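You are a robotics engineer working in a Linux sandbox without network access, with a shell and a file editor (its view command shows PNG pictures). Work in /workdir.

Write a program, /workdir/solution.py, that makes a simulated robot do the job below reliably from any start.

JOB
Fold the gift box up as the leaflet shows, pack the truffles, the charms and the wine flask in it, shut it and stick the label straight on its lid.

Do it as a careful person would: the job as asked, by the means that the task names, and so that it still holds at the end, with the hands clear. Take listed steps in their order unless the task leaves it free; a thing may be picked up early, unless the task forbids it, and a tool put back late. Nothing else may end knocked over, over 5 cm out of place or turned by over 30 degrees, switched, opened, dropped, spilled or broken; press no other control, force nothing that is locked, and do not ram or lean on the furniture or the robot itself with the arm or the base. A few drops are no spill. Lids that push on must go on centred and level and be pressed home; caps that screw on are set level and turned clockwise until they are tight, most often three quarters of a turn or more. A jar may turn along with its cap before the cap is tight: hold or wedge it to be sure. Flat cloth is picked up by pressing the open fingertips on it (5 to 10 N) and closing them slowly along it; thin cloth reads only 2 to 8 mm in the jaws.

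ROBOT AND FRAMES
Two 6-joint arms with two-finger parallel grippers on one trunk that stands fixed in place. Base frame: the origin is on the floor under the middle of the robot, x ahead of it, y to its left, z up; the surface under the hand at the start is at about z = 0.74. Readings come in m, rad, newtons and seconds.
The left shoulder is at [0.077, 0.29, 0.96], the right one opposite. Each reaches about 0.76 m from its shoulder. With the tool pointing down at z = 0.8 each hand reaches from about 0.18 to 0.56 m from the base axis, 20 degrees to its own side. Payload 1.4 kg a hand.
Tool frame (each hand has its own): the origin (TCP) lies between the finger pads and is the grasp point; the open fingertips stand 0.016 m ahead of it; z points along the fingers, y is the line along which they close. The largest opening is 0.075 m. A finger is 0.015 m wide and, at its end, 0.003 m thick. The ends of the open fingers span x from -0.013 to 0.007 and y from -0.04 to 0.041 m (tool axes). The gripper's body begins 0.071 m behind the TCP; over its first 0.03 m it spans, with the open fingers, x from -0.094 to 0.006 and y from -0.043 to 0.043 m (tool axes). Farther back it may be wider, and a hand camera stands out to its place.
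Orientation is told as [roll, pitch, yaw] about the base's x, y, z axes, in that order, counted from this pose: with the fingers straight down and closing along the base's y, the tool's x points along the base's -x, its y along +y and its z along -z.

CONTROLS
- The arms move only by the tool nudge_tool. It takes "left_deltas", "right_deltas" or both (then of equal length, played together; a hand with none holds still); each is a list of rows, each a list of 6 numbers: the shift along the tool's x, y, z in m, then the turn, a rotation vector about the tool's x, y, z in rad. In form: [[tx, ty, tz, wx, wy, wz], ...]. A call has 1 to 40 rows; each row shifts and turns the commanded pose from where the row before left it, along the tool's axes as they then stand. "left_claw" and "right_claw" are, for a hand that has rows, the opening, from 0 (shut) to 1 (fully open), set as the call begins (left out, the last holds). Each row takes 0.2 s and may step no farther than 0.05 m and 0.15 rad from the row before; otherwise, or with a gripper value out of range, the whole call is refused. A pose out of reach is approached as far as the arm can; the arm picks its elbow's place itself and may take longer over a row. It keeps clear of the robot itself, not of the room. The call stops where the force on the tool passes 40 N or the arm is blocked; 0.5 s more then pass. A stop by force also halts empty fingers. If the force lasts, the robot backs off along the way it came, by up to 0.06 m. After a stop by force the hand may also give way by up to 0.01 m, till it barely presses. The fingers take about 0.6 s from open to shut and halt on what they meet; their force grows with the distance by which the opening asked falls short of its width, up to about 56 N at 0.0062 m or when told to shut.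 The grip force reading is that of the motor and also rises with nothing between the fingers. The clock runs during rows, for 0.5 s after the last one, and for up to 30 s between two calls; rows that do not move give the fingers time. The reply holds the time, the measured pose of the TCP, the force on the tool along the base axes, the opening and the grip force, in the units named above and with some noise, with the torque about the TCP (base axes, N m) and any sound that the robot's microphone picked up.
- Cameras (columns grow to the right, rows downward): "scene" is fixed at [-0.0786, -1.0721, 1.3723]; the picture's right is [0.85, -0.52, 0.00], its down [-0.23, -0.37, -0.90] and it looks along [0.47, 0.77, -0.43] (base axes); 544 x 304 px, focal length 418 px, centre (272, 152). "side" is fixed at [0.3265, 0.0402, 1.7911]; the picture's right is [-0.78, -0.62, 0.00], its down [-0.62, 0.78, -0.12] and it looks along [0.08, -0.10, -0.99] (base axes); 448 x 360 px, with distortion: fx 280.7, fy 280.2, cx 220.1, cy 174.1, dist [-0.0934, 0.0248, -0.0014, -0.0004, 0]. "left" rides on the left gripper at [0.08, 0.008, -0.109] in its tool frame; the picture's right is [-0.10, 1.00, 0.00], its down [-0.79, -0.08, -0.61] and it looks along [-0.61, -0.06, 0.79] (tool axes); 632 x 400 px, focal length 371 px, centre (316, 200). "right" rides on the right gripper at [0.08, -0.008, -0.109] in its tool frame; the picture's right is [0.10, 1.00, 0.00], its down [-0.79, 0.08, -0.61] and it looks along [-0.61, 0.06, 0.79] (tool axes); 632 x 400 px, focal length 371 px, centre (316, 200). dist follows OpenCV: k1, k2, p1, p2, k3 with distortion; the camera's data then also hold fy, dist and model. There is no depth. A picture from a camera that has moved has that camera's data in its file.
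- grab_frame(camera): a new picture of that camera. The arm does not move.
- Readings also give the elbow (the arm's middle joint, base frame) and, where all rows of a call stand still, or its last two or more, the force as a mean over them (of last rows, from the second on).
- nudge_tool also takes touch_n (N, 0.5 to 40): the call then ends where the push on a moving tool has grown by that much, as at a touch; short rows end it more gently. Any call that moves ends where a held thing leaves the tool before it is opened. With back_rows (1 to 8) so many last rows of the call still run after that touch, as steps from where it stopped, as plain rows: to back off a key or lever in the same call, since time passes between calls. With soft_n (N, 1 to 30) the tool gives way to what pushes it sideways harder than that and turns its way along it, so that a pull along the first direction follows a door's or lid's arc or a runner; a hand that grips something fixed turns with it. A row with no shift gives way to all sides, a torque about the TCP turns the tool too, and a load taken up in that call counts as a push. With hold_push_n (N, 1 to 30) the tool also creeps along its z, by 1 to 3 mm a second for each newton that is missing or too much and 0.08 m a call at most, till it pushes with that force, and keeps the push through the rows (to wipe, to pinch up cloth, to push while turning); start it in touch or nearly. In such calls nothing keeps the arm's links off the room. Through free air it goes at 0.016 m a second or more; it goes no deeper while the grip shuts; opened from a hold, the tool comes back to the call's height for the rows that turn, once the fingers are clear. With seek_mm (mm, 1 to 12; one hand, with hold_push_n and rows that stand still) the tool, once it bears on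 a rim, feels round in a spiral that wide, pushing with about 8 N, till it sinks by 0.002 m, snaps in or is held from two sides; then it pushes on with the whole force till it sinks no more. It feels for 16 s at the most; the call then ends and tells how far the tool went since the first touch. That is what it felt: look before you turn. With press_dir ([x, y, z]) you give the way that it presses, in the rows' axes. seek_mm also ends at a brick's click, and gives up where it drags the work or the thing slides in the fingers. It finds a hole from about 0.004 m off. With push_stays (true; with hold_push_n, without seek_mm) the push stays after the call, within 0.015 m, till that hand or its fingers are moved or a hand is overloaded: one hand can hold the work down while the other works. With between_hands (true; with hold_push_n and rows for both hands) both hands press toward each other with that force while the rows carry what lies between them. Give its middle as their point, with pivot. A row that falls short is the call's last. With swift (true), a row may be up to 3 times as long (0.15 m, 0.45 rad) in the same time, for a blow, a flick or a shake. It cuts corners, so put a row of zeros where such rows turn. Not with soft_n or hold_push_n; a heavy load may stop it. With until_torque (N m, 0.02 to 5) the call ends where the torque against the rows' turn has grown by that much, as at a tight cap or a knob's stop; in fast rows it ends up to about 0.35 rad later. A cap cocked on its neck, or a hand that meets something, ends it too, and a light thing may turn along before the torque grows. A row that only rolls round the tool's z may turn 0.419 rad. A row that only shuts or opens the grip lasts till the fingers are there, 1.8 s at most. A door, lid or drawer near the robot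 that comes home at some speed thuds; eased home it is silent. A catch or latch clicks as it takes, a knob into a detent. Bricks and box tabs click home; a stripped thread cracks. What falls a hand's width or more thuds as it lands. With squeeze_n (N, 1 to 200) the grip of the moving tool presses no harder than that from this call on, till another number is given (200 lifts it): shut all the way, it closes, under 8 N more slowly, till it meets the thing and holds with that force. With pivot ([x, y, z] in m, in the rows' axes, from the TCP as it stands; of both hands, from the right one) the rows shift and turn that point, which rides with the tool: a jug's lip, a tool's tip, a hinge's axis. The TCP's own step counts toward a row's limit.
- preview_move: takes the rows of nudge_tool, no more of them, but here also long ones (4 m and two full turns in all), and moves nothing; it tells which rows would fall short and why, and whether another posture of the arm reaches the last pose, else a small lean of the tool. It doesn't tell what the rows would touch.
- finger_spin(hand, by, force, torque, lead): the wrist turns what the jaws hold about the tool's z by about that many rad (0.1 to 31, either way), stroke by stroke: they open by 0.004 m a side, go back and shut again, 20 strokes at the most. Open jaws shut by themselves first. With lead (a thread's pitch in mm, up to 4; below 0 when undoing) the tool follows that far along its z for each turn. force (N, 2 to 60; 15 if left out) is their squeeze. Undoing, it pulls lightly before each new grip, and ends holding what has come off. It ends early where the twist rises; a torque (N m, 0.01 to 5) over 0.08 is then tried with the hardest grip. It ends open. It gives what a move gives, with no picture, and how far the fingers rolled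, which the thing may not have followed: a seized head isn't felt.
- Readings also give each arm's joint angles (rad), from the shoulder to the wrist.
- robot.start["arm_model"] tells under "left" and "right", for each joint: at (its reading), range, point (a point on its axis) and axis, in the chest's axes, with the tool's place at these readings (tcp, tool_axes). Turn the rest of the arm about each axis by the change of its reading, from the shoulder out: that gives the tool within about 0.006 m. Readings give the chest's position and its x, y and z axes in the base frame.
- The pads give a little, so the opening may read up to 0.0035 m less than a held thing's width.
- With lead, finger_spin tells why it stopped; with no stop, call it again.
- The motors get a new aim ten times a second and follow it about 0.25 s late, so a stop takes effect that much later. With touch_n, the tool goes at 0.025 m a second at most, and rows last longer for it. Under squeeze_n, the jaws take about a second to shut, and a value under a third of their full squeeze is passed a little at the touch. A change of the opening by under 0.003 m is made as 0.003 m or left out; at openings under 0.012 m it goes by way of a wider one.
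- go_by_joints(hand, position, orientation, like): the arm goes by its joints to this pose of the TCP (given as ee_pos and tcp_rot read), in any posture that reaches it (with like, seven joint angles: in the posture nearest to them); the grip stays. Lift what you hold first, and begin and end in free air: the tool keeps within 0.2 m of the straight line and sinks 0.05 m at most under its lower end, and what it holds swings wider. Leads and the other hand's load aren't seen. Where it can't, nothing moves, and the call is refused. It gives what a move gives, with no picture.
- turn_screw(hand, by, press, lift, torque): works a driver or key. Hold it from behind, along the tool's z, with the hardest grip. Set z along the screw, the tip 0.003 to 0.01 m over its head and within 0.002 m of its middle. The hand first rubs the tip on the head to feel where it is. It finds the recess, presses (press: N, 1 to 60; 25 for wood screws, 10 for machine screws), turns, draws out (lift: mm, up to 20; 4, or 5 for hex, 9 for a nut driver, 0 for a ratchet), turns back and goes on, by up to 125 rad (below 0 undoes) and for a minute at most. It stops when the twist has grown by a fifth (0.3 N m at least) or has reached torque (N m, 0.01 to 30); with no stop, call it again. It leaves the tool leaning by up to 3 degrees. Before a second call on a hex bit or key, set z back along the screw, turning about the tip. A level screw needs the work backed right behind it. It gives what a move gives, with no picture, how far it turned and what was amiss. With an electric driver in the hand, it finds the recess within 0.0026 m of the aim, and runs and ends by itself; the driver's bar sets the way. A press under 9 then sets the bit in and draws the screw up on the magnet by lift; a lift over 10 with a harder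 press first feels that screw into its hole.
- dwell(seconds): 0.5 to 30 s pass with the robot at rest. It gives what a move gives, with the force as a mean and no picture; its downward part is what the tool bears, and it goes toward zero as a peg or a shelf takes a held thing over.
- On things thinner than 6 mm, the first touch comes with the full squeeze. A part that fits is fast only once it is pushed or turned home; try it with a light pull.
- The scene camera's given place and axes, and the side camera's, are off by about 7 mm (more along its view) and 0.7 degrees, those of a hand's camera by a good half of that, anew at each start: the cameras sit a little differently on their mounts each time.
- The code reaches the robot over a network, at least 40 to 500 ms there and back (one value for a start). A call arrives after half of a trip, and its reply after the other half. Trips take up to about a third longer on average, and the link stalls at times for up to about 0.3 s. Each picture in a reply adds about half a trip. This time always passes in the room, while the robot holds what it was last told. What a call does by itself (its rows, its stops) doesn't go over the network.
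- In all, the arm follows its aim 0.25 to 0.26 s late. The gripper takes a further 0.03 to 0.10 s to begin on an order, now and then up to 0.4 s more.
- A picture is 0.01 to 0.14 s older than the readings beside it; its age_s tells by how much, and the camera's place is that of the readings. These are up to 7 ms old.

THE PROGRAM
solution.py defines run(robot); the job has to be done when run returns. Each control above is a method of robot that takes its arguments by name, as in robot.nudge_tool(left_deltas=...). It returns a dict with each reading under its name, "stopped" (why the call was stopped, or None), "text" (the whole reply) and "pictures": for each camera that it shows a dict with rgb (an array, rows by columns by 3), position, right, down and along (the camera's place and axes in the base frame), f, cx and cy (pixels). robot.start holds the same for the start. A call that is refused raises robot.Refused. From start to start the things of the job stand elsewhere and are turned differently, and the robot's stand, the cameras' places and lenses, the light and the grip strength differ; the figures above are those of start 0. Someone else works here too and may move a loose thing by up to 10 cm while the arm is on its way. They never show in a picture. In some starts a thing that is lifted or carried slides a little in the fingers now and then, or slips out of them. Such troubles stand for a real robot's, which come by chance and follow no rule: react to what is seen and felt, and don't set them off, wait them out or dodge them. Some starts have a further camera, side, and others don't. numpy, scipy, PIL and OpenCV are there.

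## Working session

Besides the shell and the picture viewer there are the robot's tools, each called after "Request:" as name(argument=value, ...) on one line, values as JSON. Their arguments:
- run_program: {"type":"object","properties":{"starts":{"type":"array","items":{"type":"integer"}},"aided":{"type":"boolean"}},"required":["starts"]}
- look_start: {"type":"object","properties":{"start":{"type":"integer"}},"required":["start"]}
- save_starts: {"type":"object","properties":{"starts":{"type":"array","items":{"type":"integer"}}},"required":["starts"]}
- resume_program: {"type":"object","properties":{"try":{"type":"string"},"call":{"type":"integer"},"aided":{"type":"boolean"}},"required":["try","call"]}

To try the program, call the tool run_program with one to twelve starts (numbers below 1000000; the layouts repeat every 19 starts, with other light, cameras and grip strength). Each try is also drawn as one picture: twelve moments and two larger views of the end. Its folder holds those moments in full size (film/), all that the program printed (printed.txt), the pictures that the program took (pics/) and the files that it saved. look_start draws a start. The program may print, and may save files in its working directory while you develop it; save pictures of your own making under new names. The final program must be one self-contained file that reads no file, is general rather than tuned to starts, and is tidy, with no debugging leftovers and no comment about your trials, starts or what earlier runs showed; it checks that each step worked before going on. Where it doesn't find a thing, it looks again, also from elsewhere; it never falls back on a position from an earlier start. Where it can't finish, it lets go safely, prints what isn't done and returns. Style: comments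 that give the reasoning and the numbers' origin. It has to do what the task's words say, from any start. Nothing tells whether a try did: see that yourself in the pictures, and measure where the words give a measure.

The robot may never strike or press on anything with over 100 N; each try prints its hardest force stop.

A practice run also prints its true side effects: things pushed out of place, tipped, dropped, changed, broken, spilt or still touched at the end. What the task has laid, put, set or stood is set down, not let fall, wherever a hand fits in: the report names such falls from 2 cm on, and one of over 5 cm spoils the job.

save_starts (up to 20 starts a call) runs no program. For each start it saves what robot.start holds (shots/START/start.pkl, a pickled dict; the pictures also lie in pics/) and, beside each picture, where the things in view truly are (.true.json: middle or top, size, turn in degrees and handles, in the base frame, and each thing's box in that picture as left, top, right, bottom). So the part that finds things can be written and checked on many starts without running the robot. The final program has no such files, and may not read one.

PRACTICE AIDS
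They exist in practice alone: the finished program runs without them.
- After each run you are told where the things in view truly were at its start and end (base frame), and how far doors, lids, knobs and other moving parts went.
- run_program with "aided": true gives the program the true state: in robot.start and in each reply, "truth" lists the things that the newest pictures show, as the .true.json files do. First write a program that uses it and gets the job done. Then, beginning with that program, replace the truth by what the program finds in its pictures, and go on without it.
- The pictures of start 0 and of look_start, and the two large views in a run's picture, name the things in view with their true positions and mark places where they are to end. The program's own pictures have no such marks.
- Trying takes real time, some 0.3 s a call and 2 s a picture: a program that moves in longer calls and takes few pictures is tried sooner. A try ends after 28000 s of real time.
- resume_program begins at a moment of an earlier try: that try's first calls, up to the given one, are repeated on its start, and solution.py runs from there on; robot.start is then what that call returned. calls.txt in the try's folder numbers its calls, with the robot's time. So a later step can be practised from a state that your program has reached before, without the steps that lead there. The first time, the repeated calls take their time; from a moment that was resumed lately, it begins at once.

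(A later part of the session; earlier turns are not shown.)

```bash
cd /workdir && cat src/a_geom.py src/b_arm.py
```

```text
import copy
import functools
import itertools
import re

import cv2
import numpy as np
from scipy.ndimage import map_coordinates
from scipy.optimize import least_squares, minimize
from scipy.spatial.transform import Rotation

# Lengths are in mm and angles in degrees, unless a name says otherwise.
# The "box frame" has its origin under the middle of the box's floor, X toward
# the lid (away from the robot), Y to the left and Z up from the table.
LEFT, RIGHT = 1, -1
NAME = {LEFT: "left", RIGHT: "right"}
TABLE_Z = 740.0
FINGERS_DOWN = np.diag([-1.0, 1.0, -1.0])
TIP = np.array([0.0, 0.0, 16.0])        # end of the shut fingers, tool frame
OPENING = 75.0


# ---------------------------------------------------------------- rigid motions

def expm(rotvec):
    return cv2.Rodrigues(np.asarray(rotvec, float))[0]


def logm(R):
    return Rotation.from_matrix(R).as_rotvec()


def pose(R=None, p=(0, 0, 0)):
    T = np.eye(4)
    if R is not None:
        T[:3, :3] = R
    T[:3, 3] = p
    return T


def inv(T):
    return pose(T[:3, :3].T, -T[:3, :3].T @ T[:3, 3])


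def apply(T, points):
    return np.asarray(points, float) @ T[:3, :3].T + T[:3, 3]


def turn_z(angle):
    return expm([0, 0, np.radians(angle)])


def planar(x, y, yaw, z=TABLE_Z):
    return pose(turn_z(yaw), (x, y, z))


def yaw_of(T):
    return np.degrees(np.arctan2(T[1, 0], T[0, 0]))


def about(point, rotvec_deg):
    """A turn about an axis through `point`."""
    R = expm(np.radians(rotvec_deg))
    return pose(R, point - R @ np.asarray(point, float))


def corners(xs, ys, zs):
    return np.array(list(itertools.product(xs, ys, zs)), float)


def clearance(points, block):
    """How far the nearest point keeps outside an upright block, given by its corners."""
    beyond = np.maximum(block.min(0) - points, points - block.max(0))
    return (np.linalg.norm(np.maximum(beyond, 0), axis=1) + np.minimum(beyond.max(1), 0)).min()


def cosd(a):
    return np.cos(np.radians(a))


def sind(a):
    return np.sin(np.radians(a))


def attitude(yaw, lean_x=0.0, lean_y=0.0):
    """Fingers down and turned by yaw; then the wrist leans toward +X and +Y."""
    return expm(np.radians([-lean_y, lean_x, 0])) @ turn_z(yaw) @ FINGERS_DOWN


class Chain:
    """One arm's kinematics, from the model that the robot gives at the start."""
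    JOINTS = [0, 1, 3, 4, 5, 6]         # the third of the seven readings is a dummy

    def __init__(self, model, chest):
        self.at = np.array(model["at"])[self.JOINTS]
        self.range = np.array(model["range"])[self.JOINTS]
        self.points = apply(chest, 1e3 * np.array(model["point"])[self.JOINTS])
        axes = np.array(model["axis"])[self.JOINTS] @ chest[:3, :3].T
        self.axes = axes / np.linalg.norm(axes, axis=1)[:, None]
        R = Rotation.from_matrix(np.array(model["tool_axes"]).T).as_matrix()
        self.tool = chest @ pose(R, 1e3 * np.array(model["tcp"]))

    def forward(self, q):
        """The tool's pose, the Jacobian and a point on each joint's axis."""
        T, axes, points = np.eye(4), [], []
        for axis, point, angle in zip(self.axes, self.points, q - self.at):
            axes.append(T[:3, :3] @ axis)
            points.append(apply(T, point))
            R = expm(axis * angle)
            T = T @ pose(R, point - R @ point)
        T, axes, points = T @ self.tool, np.array(axes), np.array(points)
        return T, np.vstack([np.cross(axes, T[:3, 3] - points).T, axes.T]), points

    def inverse(self, goal, q):
        """Joint angles for a pose, searched from q, and what is left over in mm."""
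        scale = np.array([1, 1, 1, 300, 300, 300.0])
        for _ in range(40):
            T, J, _ = self.forward(q)
            e = scale * np.r_[goal[:3, 3] - T[:3, 3], logm(goal[:3, :3] @ T[:3, :3].T)]
            if np.abs(e).max() < 0.01:
                break
            J = J * scale[:, None]
            step = np.linalg.solve(J.T @ J + 10 * np.eye(6), J.T @ e)
            q = np.clip(q + step * min(1, 0.4 / np.abs(step).max()), *self.range.T)
        return q, np.linalg.norm(e)


# ---------------------------------------------------------------- the box blank

def _both(half):
    return half + [(x, -y) for x, y in half[::-1]]


def _make_panels():
    """name: (parent, point on the crease, axis that folds it up, flat outline)."""
    panels = {
        "floor": (None, None, None, _both([(-56.5, 93.4), (56.5, 93.4)])),
        "front": ("floor", (-56.5, 0), (0, 1), _both([(-127.5, 90), (-56.5, 90)])),
        "back": ("floor", (56.5, 0), (0, -1), _both([(56.5, 90), (127.5, 90)])),
        "lid": ("back", (127.5, 0), (0, -1), _both([(127.5, 82), (237, 82)])),
        "tuck": ("lid", (237, 0), (0, -1),
                 _both([(237, 77), (278, 77), (289, 74), (297, 66), (300, 55)])),
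    }
    ear = [(60, 90), (60, 140.8), (110, 140.8), (123.3, 117), (125.5, 90)]
    wing = [(129, 82), (131, 92), (135.5, 103), (142.7, 113.5), (152, 124), (163, 134),
            (175.5, 143), (208, 143), (230, 82)]
    for s in (LEFT, RIGHT):
        for name, parent, y, outline in (
                ("front ear", "front", 90, [(-x, y) for x, y in ear]),
                ("back ear", "back", 90, ear),
                ("wing", "lid", 82, wing),
                ("outer", "floor", 93.4, [(-58.4, 93.4), (-58.4, 164.4), (58.4, 164.4), (58.4, 93.4)]),
                ("top", ("outer", s), 164.4, [(-54.6, 164.4), (-54.6, 171.2), (54.6, 171.2), (54.6, 164.4)]),
                ("inner", ("top", s), 171.2,
                 [(-54.6, 171.2), (-51, 239.5), (51, 239.5), (54.6, 171.2)])):
            panels[name, s] = (parent, (0, s * y), (s, 0), [(u, s * v) for u, v in outline])
    return panels


PANELS = _make_panels()
CARD = (-0.2, 2.8)                      # heights of the flat card's two red faces


def panel_poses(angles, panels=PANELS):
    """For each panel, the motion from its flat place to its folded one."""
    poses = {}
    for name, (parent, point, axis, _) in panels.items():
        if parent is None:
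            poses[name] = np.eye(4)
            continue
        turn = angles.get(name, 0.0) * np.array([*axis, 0.0])
        poses[name] = poses[parent] @ about((*point, 1.0), turn)
    return poses


def lowest(R, width=0.0):
    """The corner of the fingertips (11 mm wide, 3 mm thick) that touches down first."""
    tips = corners((-6, 5.5), (-width / 2 - 2.5, width / 2 + 2.5), [16])
    heights = tips @ R[2]
    return tips[heights < heights.min() + 0.3].mean(0)


# ---------------------------------------------------------------- moving the arms

# Joint stiffness in N mm/rad: the motors' gains (from the lag of the readings
# under load), less a quarter for the links' own flex.
STIFFNESS = 0.75e3 * np.array([300, 330, 400, 17, 14, 10.0])

# The robot keeps its hands off the shelf that the arms stand on, and off their feet.
SHELF = corners((-160, 160), (-420, 420), (812, 847))
BODY = [SHELF] + [corners((40, 112), (250 * s, 330 * s), (847, 1000)) for s in NAME]


def hand_hulls(width):
    """Convex pieces that cover a gripper, in its tool frame; the fingers come first."""
    # Sections of a finger: z, x of its sloping side, thickness.
    sections = ((16, -6, 3), (0, -19, 6), (-21, -37, 17), (-41, -63, 25), (-55, -92, 26))
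    fingers = [np.array([(x, g * (width / 2 + y), z) for z, slope, thick in sections[k:k + 2]
                         for x, y in ((slope, 0), (slope, 0.7 * thick), (6, 0), (6, thick))], float)
               for g in (-1, 1) for k in range(len(sections) - 1)]
    return fingers + [corners((-95, 5), (-55, 55), (-57, -101)),        # racks and body
                      corners((-76, -12), (-32, 32), (-100, -230)),     # wrist motors
                      corners((-20, 98), (-26, 26), (-90, -130))]       # camera on its arm


@functools.cache
def hand_points(width):
    """The corners of those pieces, and the points half way between them."""
    return np.vstack([(a + b) / 2 for hull in hand_hulls(width)
                      for a, b in itertools.combinations_with_replacement(hull, 2)])


class Trouble(Exception):
    """A step did not go as it should."""


class Way:
    """A waypoint: the tool's point `point` is at p, and exerts `force` (N) there.

    `step` is the travel per row of 0.2 s on the way to it, `rest` the rows spent there.
    """

    def __init__(self, R, p, point=TIP, force=(0, 0, 0), step=40.0, rest=0):
        self.R, self.p = R, np.array(p, float)
        self.point, self.force = np.array(point, float), np.array(force, float)
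        self.step, self.rest = step, rest

    def pose(self):
        return pose(self.R, self.p - self.R @ self.point)

    def within(self, frame):
        R = frame[:3, :3]
        return Way(R @ self.R, apply(frame, self.p), self.point, R @ self.force,
                   self.step, self.rest)

    def but(self, by=(0, 0, 0), back=0.0, **changes):
        """The same waypoint, shifted, or drawn back along the fingers."""
        way = Way(self.R, self.p + by - back * self.R[:, 2], self.point, self.force, self.step)
        for name, value in changes.items():
            setattr(way, name, np.array(value, float) if name == "force" else value)
        return way

    def rows_from(self, last):
        travel = np.linalg.norm(self.p - apply(last.pose(), self.point))
        turn = np.linalg.norm(logm(last.R.T @ self.R))
        load = np.linalg.norm(self.force - last.force)
        return max(1, int(np.ceil(max(travel / self.step, turn / 0.125, load / 8) - 1e-6)))

    def blend(self, last, t):
        start = apply(last.pose(), self.point)
        return Way(last.R @ expm(t * logm(last.R.T @ self.R)), start + t * (self.p - start),
                   self.point, last.force + t * (self.force - last.force))


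class Arm:
    """One arm: what it was told, what it reads and where it truly is."""

    def __init__(self, side, reply):
        self.side, self.name = side, NAME[side]
        chest = pose(np.array(reply["chest axes"]).T, 1e3 * np.array(reply["chest position"]))
        self.chain = Chain(reply["arm_model"][self.name], chest)
        self.offsets = np.zeros(6)      # true joint angles less the readings
        self.shift = np.zeros(3)        # what is left over near the present work
        self.mount = None               # the hand camera's pose in the tool frame
        self.update(reply)
        self.rebase(self.read)

    def update(self, reply):
        R = Rotation.from_euler("xyz", reply[self.name + "_tcp_rot"]).as_matrix()
        self.read = pose(R @ FINGERS_DOWN, 1e3 * np.array(reply[self.name + "_ee_pos"]))
        self.q = np.array(reply[self.name + "_joint angles"])[Chain.JOINTS]
        self.width = 1e3 * reply[self.name + "_width"]
        self.felt = np.array(reply[self.name + "_force"])

    def rebase(self, told):
        """Plans on from where the tool is; the robot counts its next rows from `told`."""
        self.told, self.q_told = told, self.q + self.offsets
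        T = self.true()
        self.way = Way(T[:3, :3], apply(T, TIP))

    def true(self):
        T = self.chain.forward(self.q + self.offsets)[0]
        return pose(None, self.shift) @ T @ inv(self.chain.forward(self.q)[0]) @ self.read

    def correct(self, by):
        """The tool has been found to lie `by` from where it was thought to be."""
        self.shift = self.shift + by
        self.way = self.way.but(by)

    def astray(self):
        return np.linalg.norm(apply(self.true(), self.way.point) - self.way.p) > 8

    def aimed(self, way, q):
        """The readings to ask for: the soft joints must be aimed past a point to push on it."""
        wrench = np.r_[way.force, np.cross(way.R @ way.point, way.force)]
        return q + self.chain.forward(q)[1].T @ wrench / STIFFNESS - self.offsets

    def command(self, way):
        self.q_told, _ = self.chain.inverse(pose(None, -self.shift) @ way.pose(), self.q_told)
        return self.chain.forward(self.aimed(way, self.q_told))[0]

    def shortfall(self, ways, frame, margin=4.0, width=OPENING):
        """By about how many mm the waypoints are out of reach, or too near the robot's body.

        `margin` is the degrees that each joint is to have to spare.
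        """
        q, (low, high), worst = self.chain.at, self.chain.range.T, 0.0
        for way in ways:
            way = way.within(frame)
            q, miss = self.chain.inverse(way.pose(), q)
            both = np.array([q, self.aimed(way, q)])
            spare = np.degrees(np.minimum(both - low, high - both).min())
            hand = apply(self.chain.forward(both[1])[0], hand_points(width))
            near = min(clearance(hand, block) for block in BODY)
            worst = max(worst, miss - 0.5 + 3 * max(margin - spare, 0), 8 - near)
        return worst

    def reaches(self, ways, frame, margin=4.0):
        return self.shortfall(ways, frame, margin) <= 0


class Rig:
    """Plays lists of waypoints on one arm or both."""

    def __init__(self, robot):
        self.robot = robot
        self.arm = {s: Arm(s, robot.start) for s in NAME}
        self.clicks = 0

    def call(self, tool, **arguments):
        reply = getattr(self.robot, tool)(**arguments)
        for arm in self.arm.values():
            arm.update(reply)
        for line in reply["text"].splitlines():
            self.clicks += line.count("click") if line.startswith("heard") else 0
        return reply

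    def play(self, paths, opening=None, **options):
        """Moves through paths = {side: [Way, ...]}, given in the base frame.

        Two paths run in step, waypoint by waypoint. `opening` = {side: mm} is set first.
        Gives why the move ended early, or None.
        """
        poses = {s: [] for s in paths}
        for k in range(max(map(len, paths.values()))):
            ways = {s: path[min(k, len(path) - 1)] for s, path in paths.items()}
            n = max(way.rows_from(self.arm[s].way) for s, way in ways.items())
            rest = max(path[k].rest for path in paths.values() if k < len(path))
            for s, way in ways.items():
                arm = self.arm[s]
                poses[s] += [arm.command(way.blend(arm.way, (i + 1) / n)) for i in range(n)]
                poses[s] += [poses[s][-1]] * rest
                arm.way = way
        for s, width in (opening or {}).items():
            options[NAME[s] + "_claw"] = float(np.clip(width / OPENING, 0, 1))
        return self._send(poses, options)

    def _send(self, poses, options):
        """Sends the poses in calls of at most 40 rows."""
        restarts = 0
        while any(poses.values()):
            poses = self._split({s: [self.arm[s].told] + p for s, p in poses.items()})
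            deltas = {NAME[s] + "_deltas": self._rows([self.arm[s].told] + p[:40])
                      for s, p in poses.items()}
            reply = self.call("nudge_tool", **deltas, **options)
            why, sent = reply["stopped"], 40
            # Only the last row matters: the arm gets past one on the way as well as it can.
            last = str(len(next(iter(deltas.values()))))
            short = [name for name, rows in re.findall(r"(left|right) hand out of reach[^:]*: row ([\d, ]+)",
                                                       reply["text"]) if last in re.findall(r"\d+", rows)]
            for s, p in poses.items():
                self.arm[s].told = self.arm[s].read if why or NAME[s] in short else p[:40][-1]
            if "held thing left" in str(why) and restarts < 4:
                # Card that gives in the jaws is reported so too; the steps check their grips.
                row = re.search(r"stopped in row (\d+)", reply["text"])
                sent, restarts = int(row.group(1)) - 1 if row else 0, restarts + 1
            elif why or any(self.arm[s].astray() for s, p in poses.items() if NAME[s] in short and len(p) <= 40):
                for s in poses:
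                    self.arm[s].rebase(self.arm[s].told)
                return why or "a pose is out of reach"
            poses = {s: p[sent:] for s, p in poses.items()}
        return None

    @staticmethod
    def _split(poses):
        """The poses after the first, with more put in where a step is too long for a row."""
        out = {s: [] for s in poses}
        for k in range(1, len(next(iter(poses.values())))):
            steps = {s: inv(p[k - 1]) @ p[k] for s, p in poses.items()}
            n = max(1 + int(max(np.linalg.norm(d[:3, 3]) / 49,
                                np.linalg.norm(logm(d[:3, :3])) / 0.148))
                    for d in steps.values())
            for s, d in steps.items():
                out[s] += [poses[s][k - 1] @ pose(expm(logm(d[:3, :3]) * t), d[:3, 3] * t)
                           for t in np.arange(1, n + 1) / n]
        return out

    @staticmethod
    def _rows(poses):
        steps = [inv(a) @ b for a, b in zip(poses, poses[1:])]
        return [[*map(float, d[:3, 3] / 1e3), *map(float, logm(d[:3, :3]))] for d in steps]
```

```bash
cd /workdir && cat src/c_vision.py
```

```text
# ---------------------------------------------------------------- seeing

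# Each colour test is about 1 higher on its thing than on what lies around it. They use
# ratios, of the channels or of neighbouring pixels, so shade and exposure matter little.

def red_card(r, g, b):
    """The card gives 0.24 here, wood 0.03; the last term leaves out the mauve walls."""
    red = (r + b - 2 * g - 2 * np.maximum(b - g - 0.15 * (r - g), 0)) / (r + g + b + 30)
    return np.clip(red / 0.24, 0, 1)


def grey(r, g, b):
    """The feeder and the tray give about 0, wood -0.12."""
    return np.clip((b - r) / (r + g + b + 30), -0.14, 0.03) / 0.12


def teal(r, g, b):
    return np.clip((g + b - 2 * r) / (r + g + b + 30) / 0.2, 0, 1)


def dark(r, g, b):
    return -np.log(np.maximum(np.maximum(r, g), b) + 20)


def amber(r, g, b):
    """The wine and the gilt neck give 0.2, wood 0.07 at the most."""
    return np.clip((g - b) / (r + g + b + 30), 0.04, 0.18) / 0.14


def white(r, g, b):
    """Steep, since in sunlight the feeder's top is nearly as bright as the label."""
    return 2.5 * np.log(np.minimum(np.minimum(r, g), b) + 20)


def robot_hulls(arm):
    """Convex pieces that cover an arm and its hand, in the base frame."""
    hand = [apply(arm.true(), hull) for hull in hand_hulls(arm.width)]
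    joints = arm.chain.forward(arm.q + arm.offsets)[2]
    joints = [joints[0] * (1, 1, 0) + (0, 0, 870), *joints[1:5], hand[-2].mean(0)]
    cube = corners(*[(-42, 42)] * 3)
    return hand + [np.vstack([a + cube, b + cube]) for a, b in zip(joints, joints[1:])]


def camera_pose(picture):
    R = np.array([picture["right"], picture["down"], picture["along"]]).T
    return pose(Rotation.from_matrix(R).as_matrix(), 1e3 * np.array(picture["position"]))


class View:
    """A picture and its camera's pose T, which may be off by `doubt` (mm, degrees).

    `pivot` is the point about which the two doubts are independent.
    """

    def __init__(self, picture, T, pivot, doubt):
        rgb = np.asarray(picture["rgb"])
        self.f = np.array([picture["f"], picture.get("fy", picture["f"])], float)
        self.centre = np.array([picture["cx"], picture["cy"]]) - 0.5
        if picture.get("dist") is not None:
            K = np.array([[self.f[0], 0, self.centre[0]], [0, self.f[1], self.centre[1]], [0, 0, 1]])
            rgb = cv2.undistort(rgb, K, np.array(picture["dist"], float))
        self.rgb = cv2.GaussianBlur(rgb.astype(np.float32), (0, 0), 0.7)
        self.T, self.pivot, self.doubt = T, np.array(pivot, float), doubt
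        self.hidden = np.zeros(rgb.shape[:2], np.uint8)
        self._tested = {}

    def test(self, colour):
        """The picture under a colour test, NaN where something stands in the way."""
        if colour not in self._tested:
            values = colour(*np.moveaxis(self.rgb, 2, 0))
            self._tested[colour] = np.where(self.hidden > 0, np.nan, values)
        return self._tested[colour]

    def pixels(self, local):
        return local[..., :2] / np.maximum(local[..., 2:], 1e-3) * self.f + self.centre

    def project(self, points):
        return self.pixels(apply(inv(self.T), points))

    def paint(self, mask, points):
        """Fills in the convex hull of the points, cut off just before the lens."""
        local = apply(inv(self.T), points)
        seen, behind = local[local[:, 2] >= 15], local[local[:, 2] < 15]
        if len(seen):
            a, b = seen[:, None], behind[None]
            cuts = a + (b - a) * (a[..., 2:] - 15) / (a[..., 2:] - b[..., 2:])
            uv = self.pixels(np.vstack([seen, cuts.reshape(-1, 3)]))
            cv2.fillConvexPoly(mask, cv2.convexHull(np.round(8 * uv).astype(np.int32)), 1, shift=3)

    def hide(self, hulls, margin):
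        mask = np.zeros_like(self.hidden)
        for hull in hulls:
            self.paint(mask, hull)
        self.hidden |= cv2.dilate(mask, np.ones((2 * margin + 1,) * 2, np.uint8))


def sample(image, uv, order=1, outside=np.nan):
    return map_coordinates(image, [uv[..., 1], uv[..., 0]], order=order, cval=outside)


class Thing:
    """Something to find by its silhouette: convex panels, a colour test and a pose.

    Each panel is a slab between the two `heights`. Unless it is `solid`, only its faces
    have the colour.
    """

    def __init__(self, panels, colour, heights, solid=True):
        self.panels, self.colour, self.heights, self.solid = panels, colour, heights, solid
        self.frame, self.angles = planar(0, 0, 0), {}
        self.outline, self.rim, self.inside = {}, {}, {}
        for name, (_, _, _, outline) in panels.items():
            points = self.outline[name] = np.c_[outline, np.zeros(len(outline))]
            rim = []
            for a, b in zip(points, np.roll(points, -1, 0)):
                length = np.linalg.norm(b - a)
                along = (b - a) / length
                out = np.cross(along, (0, 0, 1))
                out *= np.sign(out @ (a - points.mean(0)))
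                rim += [(a + u * along, along, out) for u in np.arange(2.5, length - 1, 4)]
            self.rim[name] = np.array(rim)
            low, high = points.min(0), points.max(0)
            counts = np.maximum(np.round(np.sqrt((high - low) / 3)), 1)
            grid = corners(*[l + (h - l) * (np.arange(n) + 0.5) / n
                             for l, h, n in zip(low, high, counts)])
            p, _, out = self.rim[name].transpose(1, 0, 2)
            self.inside[name] = grid[(((grid[:, None] - p) * out).sum(2) < 0).all(1)]

    def __copy__(self):
        twin = object.__new__(Thing)
        twin.__dict__.update(self.__dict__, angles=dict(self.angles))
        return twin

    @classmethod
    def block(cls, size, colour, heights):
        x, y = size[0] / 2, size[1] / 2
        return cls({"body": (None, None, None, _both([(-x, y), (x, y)]))}, colour, heights)

    def hulls(self):
        return [apply(self.frame @ T, np.vstack([self.outline[name] + (0, 0, z) for z in self.heights]))
                for name, T in panel_poses(self.angles, self.panels).items()]

    def cover(self, view):
        mask = np.zeros_like(view.hidden)
        for hull in self.hulls():
            under, over = np.split(hull, 2)
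            facing = (view.T[:3, 3] - under[0]) @ (over[0] - under[0]) > 0
            view.paint(mask, hull if self.solid else over if facing else under)
        return mask

    def hangs_on(self, name, crease):
        while name is not None and name != crease:
            name = self.panels[name][0]
        return name is not None

    def silhouette(self, view):
        """Points on it: their panels, places, pixels and outward normals in the picture."""
        names, rims = [], []
        for k, (name, T) in enumerate(panel_poses(self.angles, self.panels).items()):
            T = self.frame @ T
            rim = self.rim[name] @ T[:3, :3].T
            rim[:, 0] += T[:3, 3]
            # Of the slab's two faces, that one bounds the picture whose edge lies farther out.
            eye = view.T[:3, 3] - rim[:, 0]
            upper = (eye @ T[:3, 2] > 0) ^ (self.solid & ((eye * rim[:, 2]).sum(1) > 0))
            rim[:, 0] += np.where(upper, *self.heights[::-1])[:, None] * T[:3, 2]
            names += [k] * len(rim)
            rims.append(rim)
        points, along, out = np.vstack(rims).transpose(1, 0, 2)
        uv = view.project(points)
        normal = (view.project(points + along) - uv)[:, ::-1] * (1, -1)
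        normal /= np.linalg.norm(normal, axis=1, keepdims=True) + 1e-9
        normal *= np.sign(((view.project(points + out) - uv) * normal).sum(1))[:, None]
        # Narrow slits show the card's own colour, so an edge needs some room outside it.
        taken = self.cover(view) | view.hidden
        free = apply(inv(view.T), points)[:, 2] > 40
        for gap in (2, 4, 8):
            free &= sample(taken, uv + gap * normal, 0, 1) == 0
        return np.array(names)[free], points[free], uv[free], normal[free]

    def edges(self, view, reach):
        """For each point of the silhouette, how far out the colour ends, within `reach` px."""
        names, points, uv, normal = self.silhouette(view)
        steps = np.arange(-reach - 2, reach + 2.1)
        profile = sample(view.test(self.colour), uv[:, None] + steps[:, None] * normal[:, None])
        drop = np.nan_to_num(profile[:, :-2] - profile[:, 2:])
        k = 1 + (drop[:, 1:-1] * (1 - 0.5 * np.abs(steps[2:-2]) / reach)).argmax(1)
        before, peak, after = (drop[np.arange(len(k)), k + i] for i in (-1, 0, 1))
        fraction = np.clip(0.5 * (before - after) / np.minimum(before - 2 * peak + after, -1e-6), -1, 1)
        found = peak > 0.15
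        return names, points, normal, steps[1:-1][k] + fraction, found

    def fit(self, views, doubt, creases=None, reaches=(24, 16, 10, 6, 4, 3, 3)):
        """Moves the thing, its creases and the cameras till the silhouettes lie on the edges.

        `doubt` is that of its place and turn, `creases` = {name: doubt}. Gives the share
        of the silhouette that then lies on an edge.
        """
        creases = creases or {}
        sigma = np.array([doubt[0], doubt[0], doubt[1], *creases.values()]
                         + [d for view in views for d in view.doubt for _ in range(3)], float)
        moved = np.zeros(len(sigma))
        for reach in reaches:
            rows, errors, scales = [], [], []
            for k, view in enumerate(views):
                names, points, normal, error, found = self.edges(view, reach)
                J, depth = self._slopes(view, names, points, normal, creases)
                row = np.zeros((len(J), len(sigma)))
                first = 3 + len(creases)
                row[:, :first], row[:, first + 6 * k:first + 6 * k + 6] = J[:, :first], J[:, first:]
                rows.append(row[found])
                errors.append(error[found])
                # Half a pixel from the picture and 0.7 mm from the outline's measures.
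                scales.append(np.hypot(0.5, 0.7 * view.f[0] / depth[found]))
            J, error, scale = np.vstack(rows), np.concatenate(errors), np.concatenate(scales)
            step = np.zeros(len(sigma))
            for _ in range(4):
                # Neighbouring points err alike, so five of them count as one.
                slack = np.maximum(reach / 3, scale)
                weight = 0.2 / slack ** 2 / (1 + ((error - J @ step) / slack) ** 2)
                H = J.T @ (J * weight[:, None]) + np.diag(sigma ** -2.0)
                step = np.linalg.solve(H, J.T @ (weight * error) - moved / sigma ** 2)
            moved += step
            self.frame = pose(None, (*step[:2], 0)) @ self.frame @ pose(turn_z(step[2]))
            for name, turn in zip(creases, step[3:]):
                self.angles[name] = self.angles.get(name, 0.0) + turn
            for view, change in zip(views, step[3 + len(creases):].reshape(-1, 6)):
                view.T = pose(None, change[:3]) @ about(view.pivot, change[3:]) @ view.T
                view.pivot = view.pivot + change[:3]
        self.covariance = np.linalg.inv(H)
        on_edge = np.concatenate([self.edges(view, 3)[4] for view in views])
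        return on_edge.mean() if len(on_edge) >= 12 else 0.0

    def _slopes(self, view, names, points, normal, creases):
        """Pixels by which each point moves outward per mm or degree of each unknown."""
        local = apply(inv(view.T), points)
        slope = normal * view.f / local[:, 2:]
        slope = np.c_[slope, -(slope * local[:, :2]).sum(1) / local[:, 2]] @ view.T[:3, :3].T

        def turning(centre):
            return np.radians(np.cross(points - centre, slope))

        columns = [slope[:, :2], turning(self.frame[:3, 3])[:, 2]]
        poses = panel_poses(self.angles, self.panels)
        for crease in creases:
            parent, point, axis, _ = self.panels[crease]
            T = self.frame @ poses[parent]
            rides = np.array([self.hangs_on(name, crease) for name in self.panels])[names]
            columns.append(rides * (turning(apply(T, (*point, 1))) @ (T[:3, :2] @ axis)))
        return np.column_stack(columns + [-slope, -turning(view.pivot)]), local[:, 2]

    def search(self, views, span, turn, step=10.0, turn_step=6.0):
        """Tries poses all round the present one, and keeps that which stands out best.

        Gives by how much its colour test exceeds that just outside its silhouette.
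        """
        poses = panel_poses(self.angles, self.panels)
        top = (0, 0, self.heights[1])
        inside = np.vstack([apply(poses[name], grid + top) for name, grid in self.inside.items()])
        ring = np.vstack([apply(poses[name], rim[::4, 0] + 1.2 * step * rim[::4, 2] + (0, 0, z))
                          for name, rim in self.rim.items() for z in self.heights])
        probes = []
        for view in views:
            wide = copy.copy(view)      # takes in what may come into view at other poses
            wide.f = view.f / 2
            free = sample(self.cover(wide), wide.project(apply(self.frame, ring)), 0, 1) == 0
            probes.append((view, inside, ring[free]))
        shifts = corners(*[np.arange(-span, span + 1, step)] * 2, [0])[:, None]
        best, start = -np.inf, self.frame
        for yaw in np.arange(-turn, turn + 1, turn_step):
            frame, score = start @ pose(turn_z(yaw)), 0
            for view, *groups in probes:
                means, seen = [], 1.0
                for points in groups:
                    values = sample(view.test(self.colour), view.project(apply(frame, points) + shifts), 0)
                    count = np.isfinite(values).sum(1)
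                    means.append(np.nansum(values, 1) / np.maximum(count, 1))
                    seen = np.minimum(seen, count / max(len(points), 1))
                score = score + (means[0] - means[1]) * np.sqrt(seen) / len(views)
            if score.max() > best:
                best, self.frame = score.max(), pose(None, shifts[score.argmax(), 0]) @ frame
        return best

    def mismatch(self, views):
        """The area, in cm2, that is coloured in the pictures or in the model but not in both."""
        total = 0.0
        for view in views:
            colour, cover = view.test(self.colour), self.cover(view) > 0
            wrong = (cover & (colour < 0.5)) | (~cover & (colour > 0.5))
            depth = np.linalg.norm(self.frame[:3, 3] - view.T[:3, 3])
            total += wrong.sum() * (depth / view.f[0] / 10) ** 2
        return total

    def cut_edge(self, view, name):
        """The length, in cm, over which a panel's brown cut edge shows as a line across the colour."""
        T = self.frame @ panel_poses(self.angles, self.panels)[name]
        points, along, _ = self.rim[name].transpose(1, 0, 2)
        points = points + (0, 0, np.mean(self.heights))
        uv = view.project(apply(T, points))
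        normal = (view.project(apply(T, points + along)) - uv)[:, ::-1] * (1, -1)
        normal /= np.linalg.norm(normal, axis=1, keepdims=True) + 1e-9
        profile = sample(view.test(self.colour), uv[:, None] + np.arange(-10, 11)[:, None] * normal[:, None])
        dip = np.nan_to_num(np.minimum(profile[:, :-12], profile[:, 12:]) - profile[:, 6:-6])
        return 0.4 * np.clip(2 * dip.max(1), 0, 1).sum()

    def measure(self, views, crease, turns):
        """Changes a crease by that of the turns which fits best; a tie goes to the least.

        Red card before red card has no silhouette, but its cut edge shows to the first view.
        """
        expected, costs = self.angles.get(crease, 0.0), []
        for turn in turns:
            self.angles[crease] = expected + turn
            lines = sum(self.cut_edge(view, crease) for view in views[:1])
            costs.append(self.mismatch(views) - lines + 0.01 * abs(turn))
        self.angles[crease] = expected + turns[np.argmin(costs)]


def finger_apex(view, guess):
    """The top of a fingertip that stands against red card, near the pixel `guess`."""
    x, y = np.round(guess).astype(int) - 30
    patch = view.rgb[y:y + 60, x:x + 60]
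    if red_card(*patch[:8].reshape(-1, 3).T).min() < 0.4:
        return None
    patch = cv2.resize(patch[..., 0], None, fx=4, fy=4, interpolation=cv2.INTER_CUBIC)
    dark, bright = np.percentile(patch[-40:], 12), np.median(patch[:40])
    mask = cv2.morphologyEx((patch < (dark + bright) / 2).astype(np.uint8), cv2.MORPH_OPEN,
                            np.ones((7, 7), np.uint8))
    count, labels = cv2.connectedComponents(mask)
    if bright < 1.5 * dark + 10 or count < 2:
        return None
    rows, columns = np.nonzero(labels == 1 + np.bincount(labels[-8:].ravel(), minlength=count)[1:].argmax())
    top = rows.min()
    if not 20 < top < 200:
        return None
    middle = columns[(rows > top + 4) & (rows < top + 12)].mean()
    return np.array([x + (middle + 0.5) / 4, y + top / 4]) - 0.5


def camera_place(view, mount, width):
    """Where a hand camera sits in the tool frame, from the two open fingertips, or None."""
    half, rays = width / 2 + 1.75, []
    for g in (-1, 1):
        apex = finger_apex(view, view.pixels(apply(inv(mount), (6, g * half, 15.3))))
        if apex is None:
            return None
        rays.append(mount[:3, :3] @ np.r_[(apex - view.centre) / view.f, 1])
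    lengths = np.linalg.lstsq(np.c_[-rays[0], rays[1]], (0, 2 * half, 0), rcond=None)[0]
    place = (6, 0, 15.3) - (rays[0] * lengths[0] + rays[1] * lengths[1]) / 2
    return place if np.linalg.norm(place - mount[:3, 3]) < 14 else None


def make_goods():
    """The three goods in the order of packing, as measured; each is long along its Y."""
    # The flask's wine shows at its shoulder and round a white label; its neck is gilt.
    flask = Thing({"body": (None, None, None, [(-23, -50), (23, -50), (23, 24), (-23, 24)]),
                   "neck": (None, None, None, [(-7, 24), (7, 24), (7, 50), (-7, 50)])},
                  amber, (8, 22))
    flask.inside["body"] = np.vstack([corners((-14, 0, 14), (17, 22), [0]),
                                      corners((-21, 21), (-40, -20, 0), [0])])
    return {"truffles": Thing.block((50, 105), dark, (5, 22)),
            "charms": Thing.block((50, 80), teal, (5, 21)),
            "wine flask": flask}
```

```bash
cd /workdir && cat src/d_worker.py
```

```text
# ---------------------------------------------------------------- eye and hand together

BASE = np.eye(4)
SETTLE = 8          # rows at rest: after a quick move the hand arrives a second after its readings
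NEAR, FAR = (-30, 150, 145), (-40, 205, 165)    # places to look from; FAR takes in a whole side flap


class Worker(Rig):
    """Keeps track of where things are, and moves the hands in the box's frame."""

    def __init__(self, robot):
        super().__init__(robot)
        self.box = Thing(PANELS, red_card, CARD, solid=False)
        self.tray = Thing.block((270, 150), grey, (0, 12))
        self.feeder = Thing.block((120, 118), grey, (0, 75))
        self.scene = camera_pose(robot.start["pictures"]["scene"])
        self.screens = []               # hulls that hide parts of the box from the cameras
        self.room = [0.0, 1e3]          # x between which the table is free
        self.holds = {}                 # side: (the box frame that it keeps to, its waypoint)
        for arm in self.arm.values():
            arm.mount = inv(arm.read) @ camera_pose(robot.start["pictures"][arm.name])

    # ------------------------------------------------------------ moving

    def frame(self, side):
        """A hand that holds the box must not follow each new estimate, or it would drag it."""
        return self.holds[side][0] if side in self.holds else self.box.frame

    def go(self, side, ways, opening=None, frame=None, **options):
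        self.both({side: ways}, None if opening is None else {side: opening}, frame, **options)

    def both(self, paths, opening=None, frame=None, **options):
        paths = {s: [way.within(self.frame(s) if frame is None else frame) for way in path]
                 for s, path in paths.items()}
        why = self.play(paths, opening, **options)
        if why:
            raise Trouble(why)

    def wait(self, seconds):
        self.call("dwell", seconds=seconds)

    def park(self, *sides):
        """Out of the other arm's way, over the tray or the feeder."""
        self.both({s: [Way(attitude(-45 * s, 0, 15 * s), (310, 330 * s, TABLE_Z + 170))]
                   for s in sides}, frame=BASE)

    def withdraw(self, side):
        """Draws a free hand back along its fingers and up, from wherever it has got to."""
        self.arm[side].rebase(self.arm[side].told)
        way = self.arm[side].way.but(back=70, step=15)
        self.play({side: [way, way.but((0, 30 * side, max(0, TABLE_Z + 130 - way.p[2])))]})

    def leaning(self, side, ways, frame):
        """The first of the waypoints that is in reach, with the wrist leant toward the shoulder if need be."""
        for lean, way in itertools.product((0, 5, 10, 15, 20, 27, 35), ways):
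            toward = apply(inv(frame), self.arm[side].chain.points[0]) - way.p
            axis = np.cross((0, 0, 1), toward) / np.linalg.norm(toward[:2])
            leant = way.but(R=expm(np.radians(lean) * axis) @ way.R)
            if self.arm[side].reaches([leant], frame):
                return leant
        raise Trouble("a place is out of the %s arm's reach" % NAME[side])

    def touch(self, side, R, xy, height=0.0, point=TIP, force=10.0):
        """Presses on something of known height, and corrects the arm's height by it."""
        arm = self.arm[side]
        for _ in range(5):
            self.go(side, [Way(R, (*xy, height + 4), point, step=12),
                           Way(R, (*xy, height), point, (0, 0, -force), step=4, rest=2)])
            T = arm.true()
            low = apply(T, lowest(T[:3, :3], arm.width))[2] - TABLE_Z
            push = max(arm.felt[2], 0)
            # The links bend by 0.13 mm a newton, which the motors don't read.
            arm.shift[2] += height - low - 0.13 * push + (push < 4)
            if push >= 4:
                return
        raise Trouble("the fingers don't find the table")

    # ------------------------------------------------------------ looking

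    def view(self, side, picture=None, doubt=None, screened=True):
        """A picture from a hand's camera, or with side None from the scene camera."""
        name = NAME.get(side, "scene")
        picture = picture or self.robot.grab_frame(camera=name)["pictures"][name]
        if side is None:
            view = View(picture, self.scene, self.box.frame[:3, 3], doubt or (1.5, 0.2))
            view.hide([SHELF], 3)
        else:
            arm = self.arm[side]
            T = pose(None, -arm.shift) @ arm.true()
            view = View(picture, T @ arm.mount, apply(T, TIP), doubt or (4.0, 0.7))
            view.hide([apply(T, hull) for hull in hand_hulls(arm.width)[:-2]], 6)
        others = [hull for s in NAME if s != side for hull in robot_hulls(self.arm[s])]
        view.hide(others + self.screens * screened, 2 if side is None else 8)
        return view

    def settle(self, side, way, frame, opening=None):
        """Goes to a waypoint in free air, and comes to rest there for a picture."""
        self.go(side, [way.but(rest=SETTLE)], opening, frame)
        arm = self.arm[side]
        if np.linalg.norm(arm.read[:3, 3] - arm.told[:3, 3]) > 4:       # it has lost count
            arm.rebase(arm.read)

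    def aim(self, side, R, target, distance):
        """Puts a point of the base frame into the upper half of a hand's picture, above the fingers."""
        point = apply(self.arm[side].mount, (0, -0.24 * distance, distance))
        ways = [Way(turn_z(turn) @ R, target, point) for turn in (0, 20, -20)]
        T = self.leaning(side, ways, BASE).pose()
        self.settle(side, Way(T[:3, :3], apply(T, TIP)), BASE, OPENING)

    def adopt(self, side, view):
        """Takes over what a fit has found of the error in a hand's place."""
        arm = self.arm[side]
        arm.correct(view.pivot - apply(arm.true(), TIP))

    def look(self, side, creases=None, spot=NEAR):
        """Finds the box anew with a hand's camera, from that hand's side, and the scene camera.

        `creases` = {name: how far its angle may be off}. Gives the two views.
        """
        for k in range(3):
            X, Y, Z = spot
            lean = max(0, 14 - (Y - 150) / 4)       # near the box the other arm needs room
            ways = [Way(attitude(-90 * side, 0, lean * side), (X + ahead, side * (Y + 15 * k), Z + 30 * k))
                    for ahead in (0, 25, 50, 80)]
            self.settle(side, self.leaning(side, ways, self.box.frame), self.box.frame, OPENING)
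            views, before = [self.view(side), self.view(None)], copy.copy(self.box)
            if self.match(views, creases or {}, k):
                self.adopt(side, views[0])
                return views
            self.box = before
        raise Trouble("the box isn't seen")

    def match(self, views, creases, lost):
        """Fits the box to the views: first coarsely by area, then finely by its edges."""
        if lost:
            self.box.search(views, 40 if self.holds else 120, 18)
        for crease, doubt in creases.items():
            if doubt >= 8:
                self.box.measure(views, crease, np.arange(-4 * doubt, 4 * doubt + 1, 4))
        return self.box.fit(views, (8, 3), creases) > 0.7

    # ------------------------------------------------------------ finding the way about

    def calibrate(self):
        """Finds the blank, and from several views of it the errors of joints and cameras."""
        pictures = self.robot.start["pictures"]
        self.box.frame = planar(370, -40, 0)    # the middle of what both hands can reach
        views = [self.view(s, pictures[NAME[s]], (12, 4)) for s in NAME]
        self.box.search(views + [self.view(None, pictures["scene"])], 190, 54, 12)
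        self.park(LEFT, RIGHT)
        for _ in range(3):
            scene = self.view(None, doubt=(10, 0.8))
            self.box.search([scene], 110, 30)
            self.box.fit([scene], (30, 10), reaches=(8, 6, 4, 3, 3))
            guess, sights = self.box.frame, []
            for s in NAME:
                self.sight_blank(s, guess, sights)
            enough = all(sum(sight[0] == s for sight in sights) >= 3 for s in NAME)
            if enough and self.solve_offsets(guess, sights) < 5:
                break
        else:
            raise Trouble("the views of the blank don't agree")
        scene = self.view(None, doubt=(12, 0.8))
        self.box.fit([scene], (0.5, 0.2), reaches=(10, 8, 6, 4, 3, 3))
        self.scene = scene.T

    def sight_blank(self, s, guess, sights):
        """Adds views from one hand: its readings and its camera's pose over the blank."""
        arm, places = self.arm[s], []
        target = (np.clip(guess[0, 3], 330, 400), guess[1, 3] + 40 * s, TABLE_Z)
        for yaw, lean_x, lean_y, distance in ((-45, -15, 0, 320), (0, 0, 25, 300), (-45, 0, 40, 300),
                                              (-90, 0, 25, 270), (-90, -5, 0, 250)):
            self.aim(s, attitude(s * yaw, lean_x, s * lean_y), target, distance)
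            view, blank = self.view(s, doubt=(30, 10)), copy.copy(self.box)
            places.append(camera_place(view, arm.mount, arm.width))
            if places[-1] is not None:
                arm.mount[:3, 3] = np.median([p for p in places if p is not None], axis=0)
            for span in (70, 40, 40):
                blank.search([view], span, 12)
                if blank.fit([view], (0.01, 0.01), reaches=(45, 35, 25, 16, 10, 6, 4, 3, 3)) > 0.8:
                    # Beside the picture's own doubt, sag and play give 1.5 mm and half a degree.
                    doubt = blank.covariance[3:, 3:] + np.diag([1.5] * 3 + [0.5] * 3) ** 2
                    sights.append((s, arm.q, arm.read, inv(blank.frame) @ view.T,
                                   np.linalg.inv(np.linalg.cholesky(doubt))))
                    self.solve_offsets(guess, sights)
                    break
        self.park(s)

    def solve_offsets(self, guess, sights):
        """Sets the joint offsets and the blank's pose that explain the views best.

        Gives the worst miss, in standard deviations.
        """

        def unpack(x):
            offsets = {LEFT: np.radians(x[:6]), RIGHT: np.radians(x[6:12])}
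            return offsets, pose(None, (*x[12:14], 0)) @ guess @ pose(turn_z(x[14]))

        def misses(x):
            offsets, blank = unpack(x)
            rows = []
            for s, q, read, camera, weight in sights:
                chain, seen = self.arm[s].chain, blank @ camera @ inv(self.arm[s].mount)
                T = chain.forward(q + offsets[s])[0] @ inv(chain.forward(q)[0]) @ read
                turn = np.degrees(logm(T[:3, :3] @ seen[:3, :3].T))
                rows.append(weight @ np.r_[apply(T, TIP) - apply(seen, TIP), turn])
            return np.concatenate(rows)

        # Offsets are of a few degrees; the scene camera places the blank within 15 mm.
        prior = np.array([2, 2, 2.5, 3, 2, 4] * 2 + [15, 15, 1.0])
        x = least_squares(lambda x: np.r_[misses(x), x / prior], np.zeros(15)).x
        offsets, self.box.frame = unpack(x)
        for s, arm in self.arm.items():
            arm.offsets = offsets[s]
            arm.rebase(arm.told)
        return np.abs(misses(x)).max()

    def survey(self):
        """Finds the tray and the label feeder, which the folding has to keep clear of."""
        self.tray.frame, self.feeder.frame = planar(400, 290, 0), planar(440, -430, 0)
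        for s, thing, yaw in ((LEFT, self.tray, -90), (RIGHT, self.feeder, 0)):
            thing.search([self.view(None)], 170, 36)
            for k in range(4):
                self.aim(s, attitude(yaw), apply(thing.frame, (0, 0, thing.heights[1])), 340)
                thing.frame = planar(*thing.frame[:2, 3], 0)
                views = [self.view(s), self.view(None)]
                thing.search(views, 100 + 30 * k, 42)
                if thing.fit(views[:1], (15, 8)) > 0.6:
                    break
            else:
                raise Trouble("the tray or the label feeder isn't found")
            self.park(s)
        self.screens = self.feeder.hulls()
        # The table reaches at least as near as the things on it. The leaflet stands at its back.
        x = np.vstack(self.box.hulls())[:, 0]
        self.room = [min(x.min(), np.vstack(self.tray.hulls() + self.screens)[:, 0].min()),
                     max(x.max() + 20, 665)]

    # ------------------------------------------------------------ choosing where to work

    def rehearse(self, work):
        """Plays `work` on a stand-in that only takes notes, in the box's frame.

        Gives each hand's waypoints, and points that the hands will sweep.
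        """
        ways, widths, swept = {s: [] for s in NAME}, {s: 40 for s in NAME}, []

        def note(paths, opening=None, frame=None, **_):
            stand_in.clicks += 1
            widths.update(opening or {})
            for s, path in paths.items() if frame is None else ():
                swept.extend(apply(way.pose(), hand_points(widths[s])) for way in path)
                for way in path:
                    if not ways[s] or way.but(step=25).rows_from(ways[s][-1]) > 1:
                        ways[s].append(way)

        stand_in = copy.copy(self)
        stand_in.box, stand_in.holds, stand_in.both = copy.copy(self.box), dict(self.holds), note
        stand_in.wait = stand_in.touch = stand_in.look = lambda *_, **__: []
        work(stand_in)
        return ways, np.vstack(swept)

    def find_place(self, preferred, work):
        """The box frame nearest to `preferred` = (x, y, yaw) in which `work` can be done."""
        ways, swept = self.rehearse(work)
        swept = np.unique(4 * np.round(swept[swept[:, 2] < 90] / 4), axis=0)
        card = np.vstack([apply(T, self.box.rim[name][:, 0])
                          for name, T in panel_poses(self.box.angles).items()])
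        # The goods stand 25 mm high on the tray, and the label overhangs the feeder by 23.
        blocks = [(self.tray.frame, corners((-135, 135), (-75, 75), (-99, 12))),
                  (self.tray.frame, corners((-112, 112), (-55, 55), (-99, 25))),
                  (self.feeder.frame, corners((-83, 60), (-60, 60), (-99, 76)))]

        def cost(place):
            frame = planar(*place)
            short = [self.arm[s].shortfall(ways[s], frame, 6, 40) for s in NAME]
            short += [8 - clearance(apply(inv(T) @ frame, np.vstack([swept, card])), block)
                      for T, block in blocks]
            short += [min(self.room[0], 270) - apply(frame, self.box.outline["floor"])[:, 0].min(),
                      apply(frame, card)[:, 0].max() - self.room[1]]
            return 10 * np.maximum(short, 0).sum() + np.linalg.norm((place - preferred) * (1, 0.4, 2.5))

        start = np.array([preferred[0] + 15, self.box.frame[1, 3], preferred[2]])
        simplex = start + np.vstack([(0, 0, 0), np.diag([25, 40, 8])])
        return planar(*minimize(cost, start, method="Nelder-Mead", options={
            "initial_simplex": simplex, "xatol": 2, "fatol": 4, "maxfev": 90}).x)
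```

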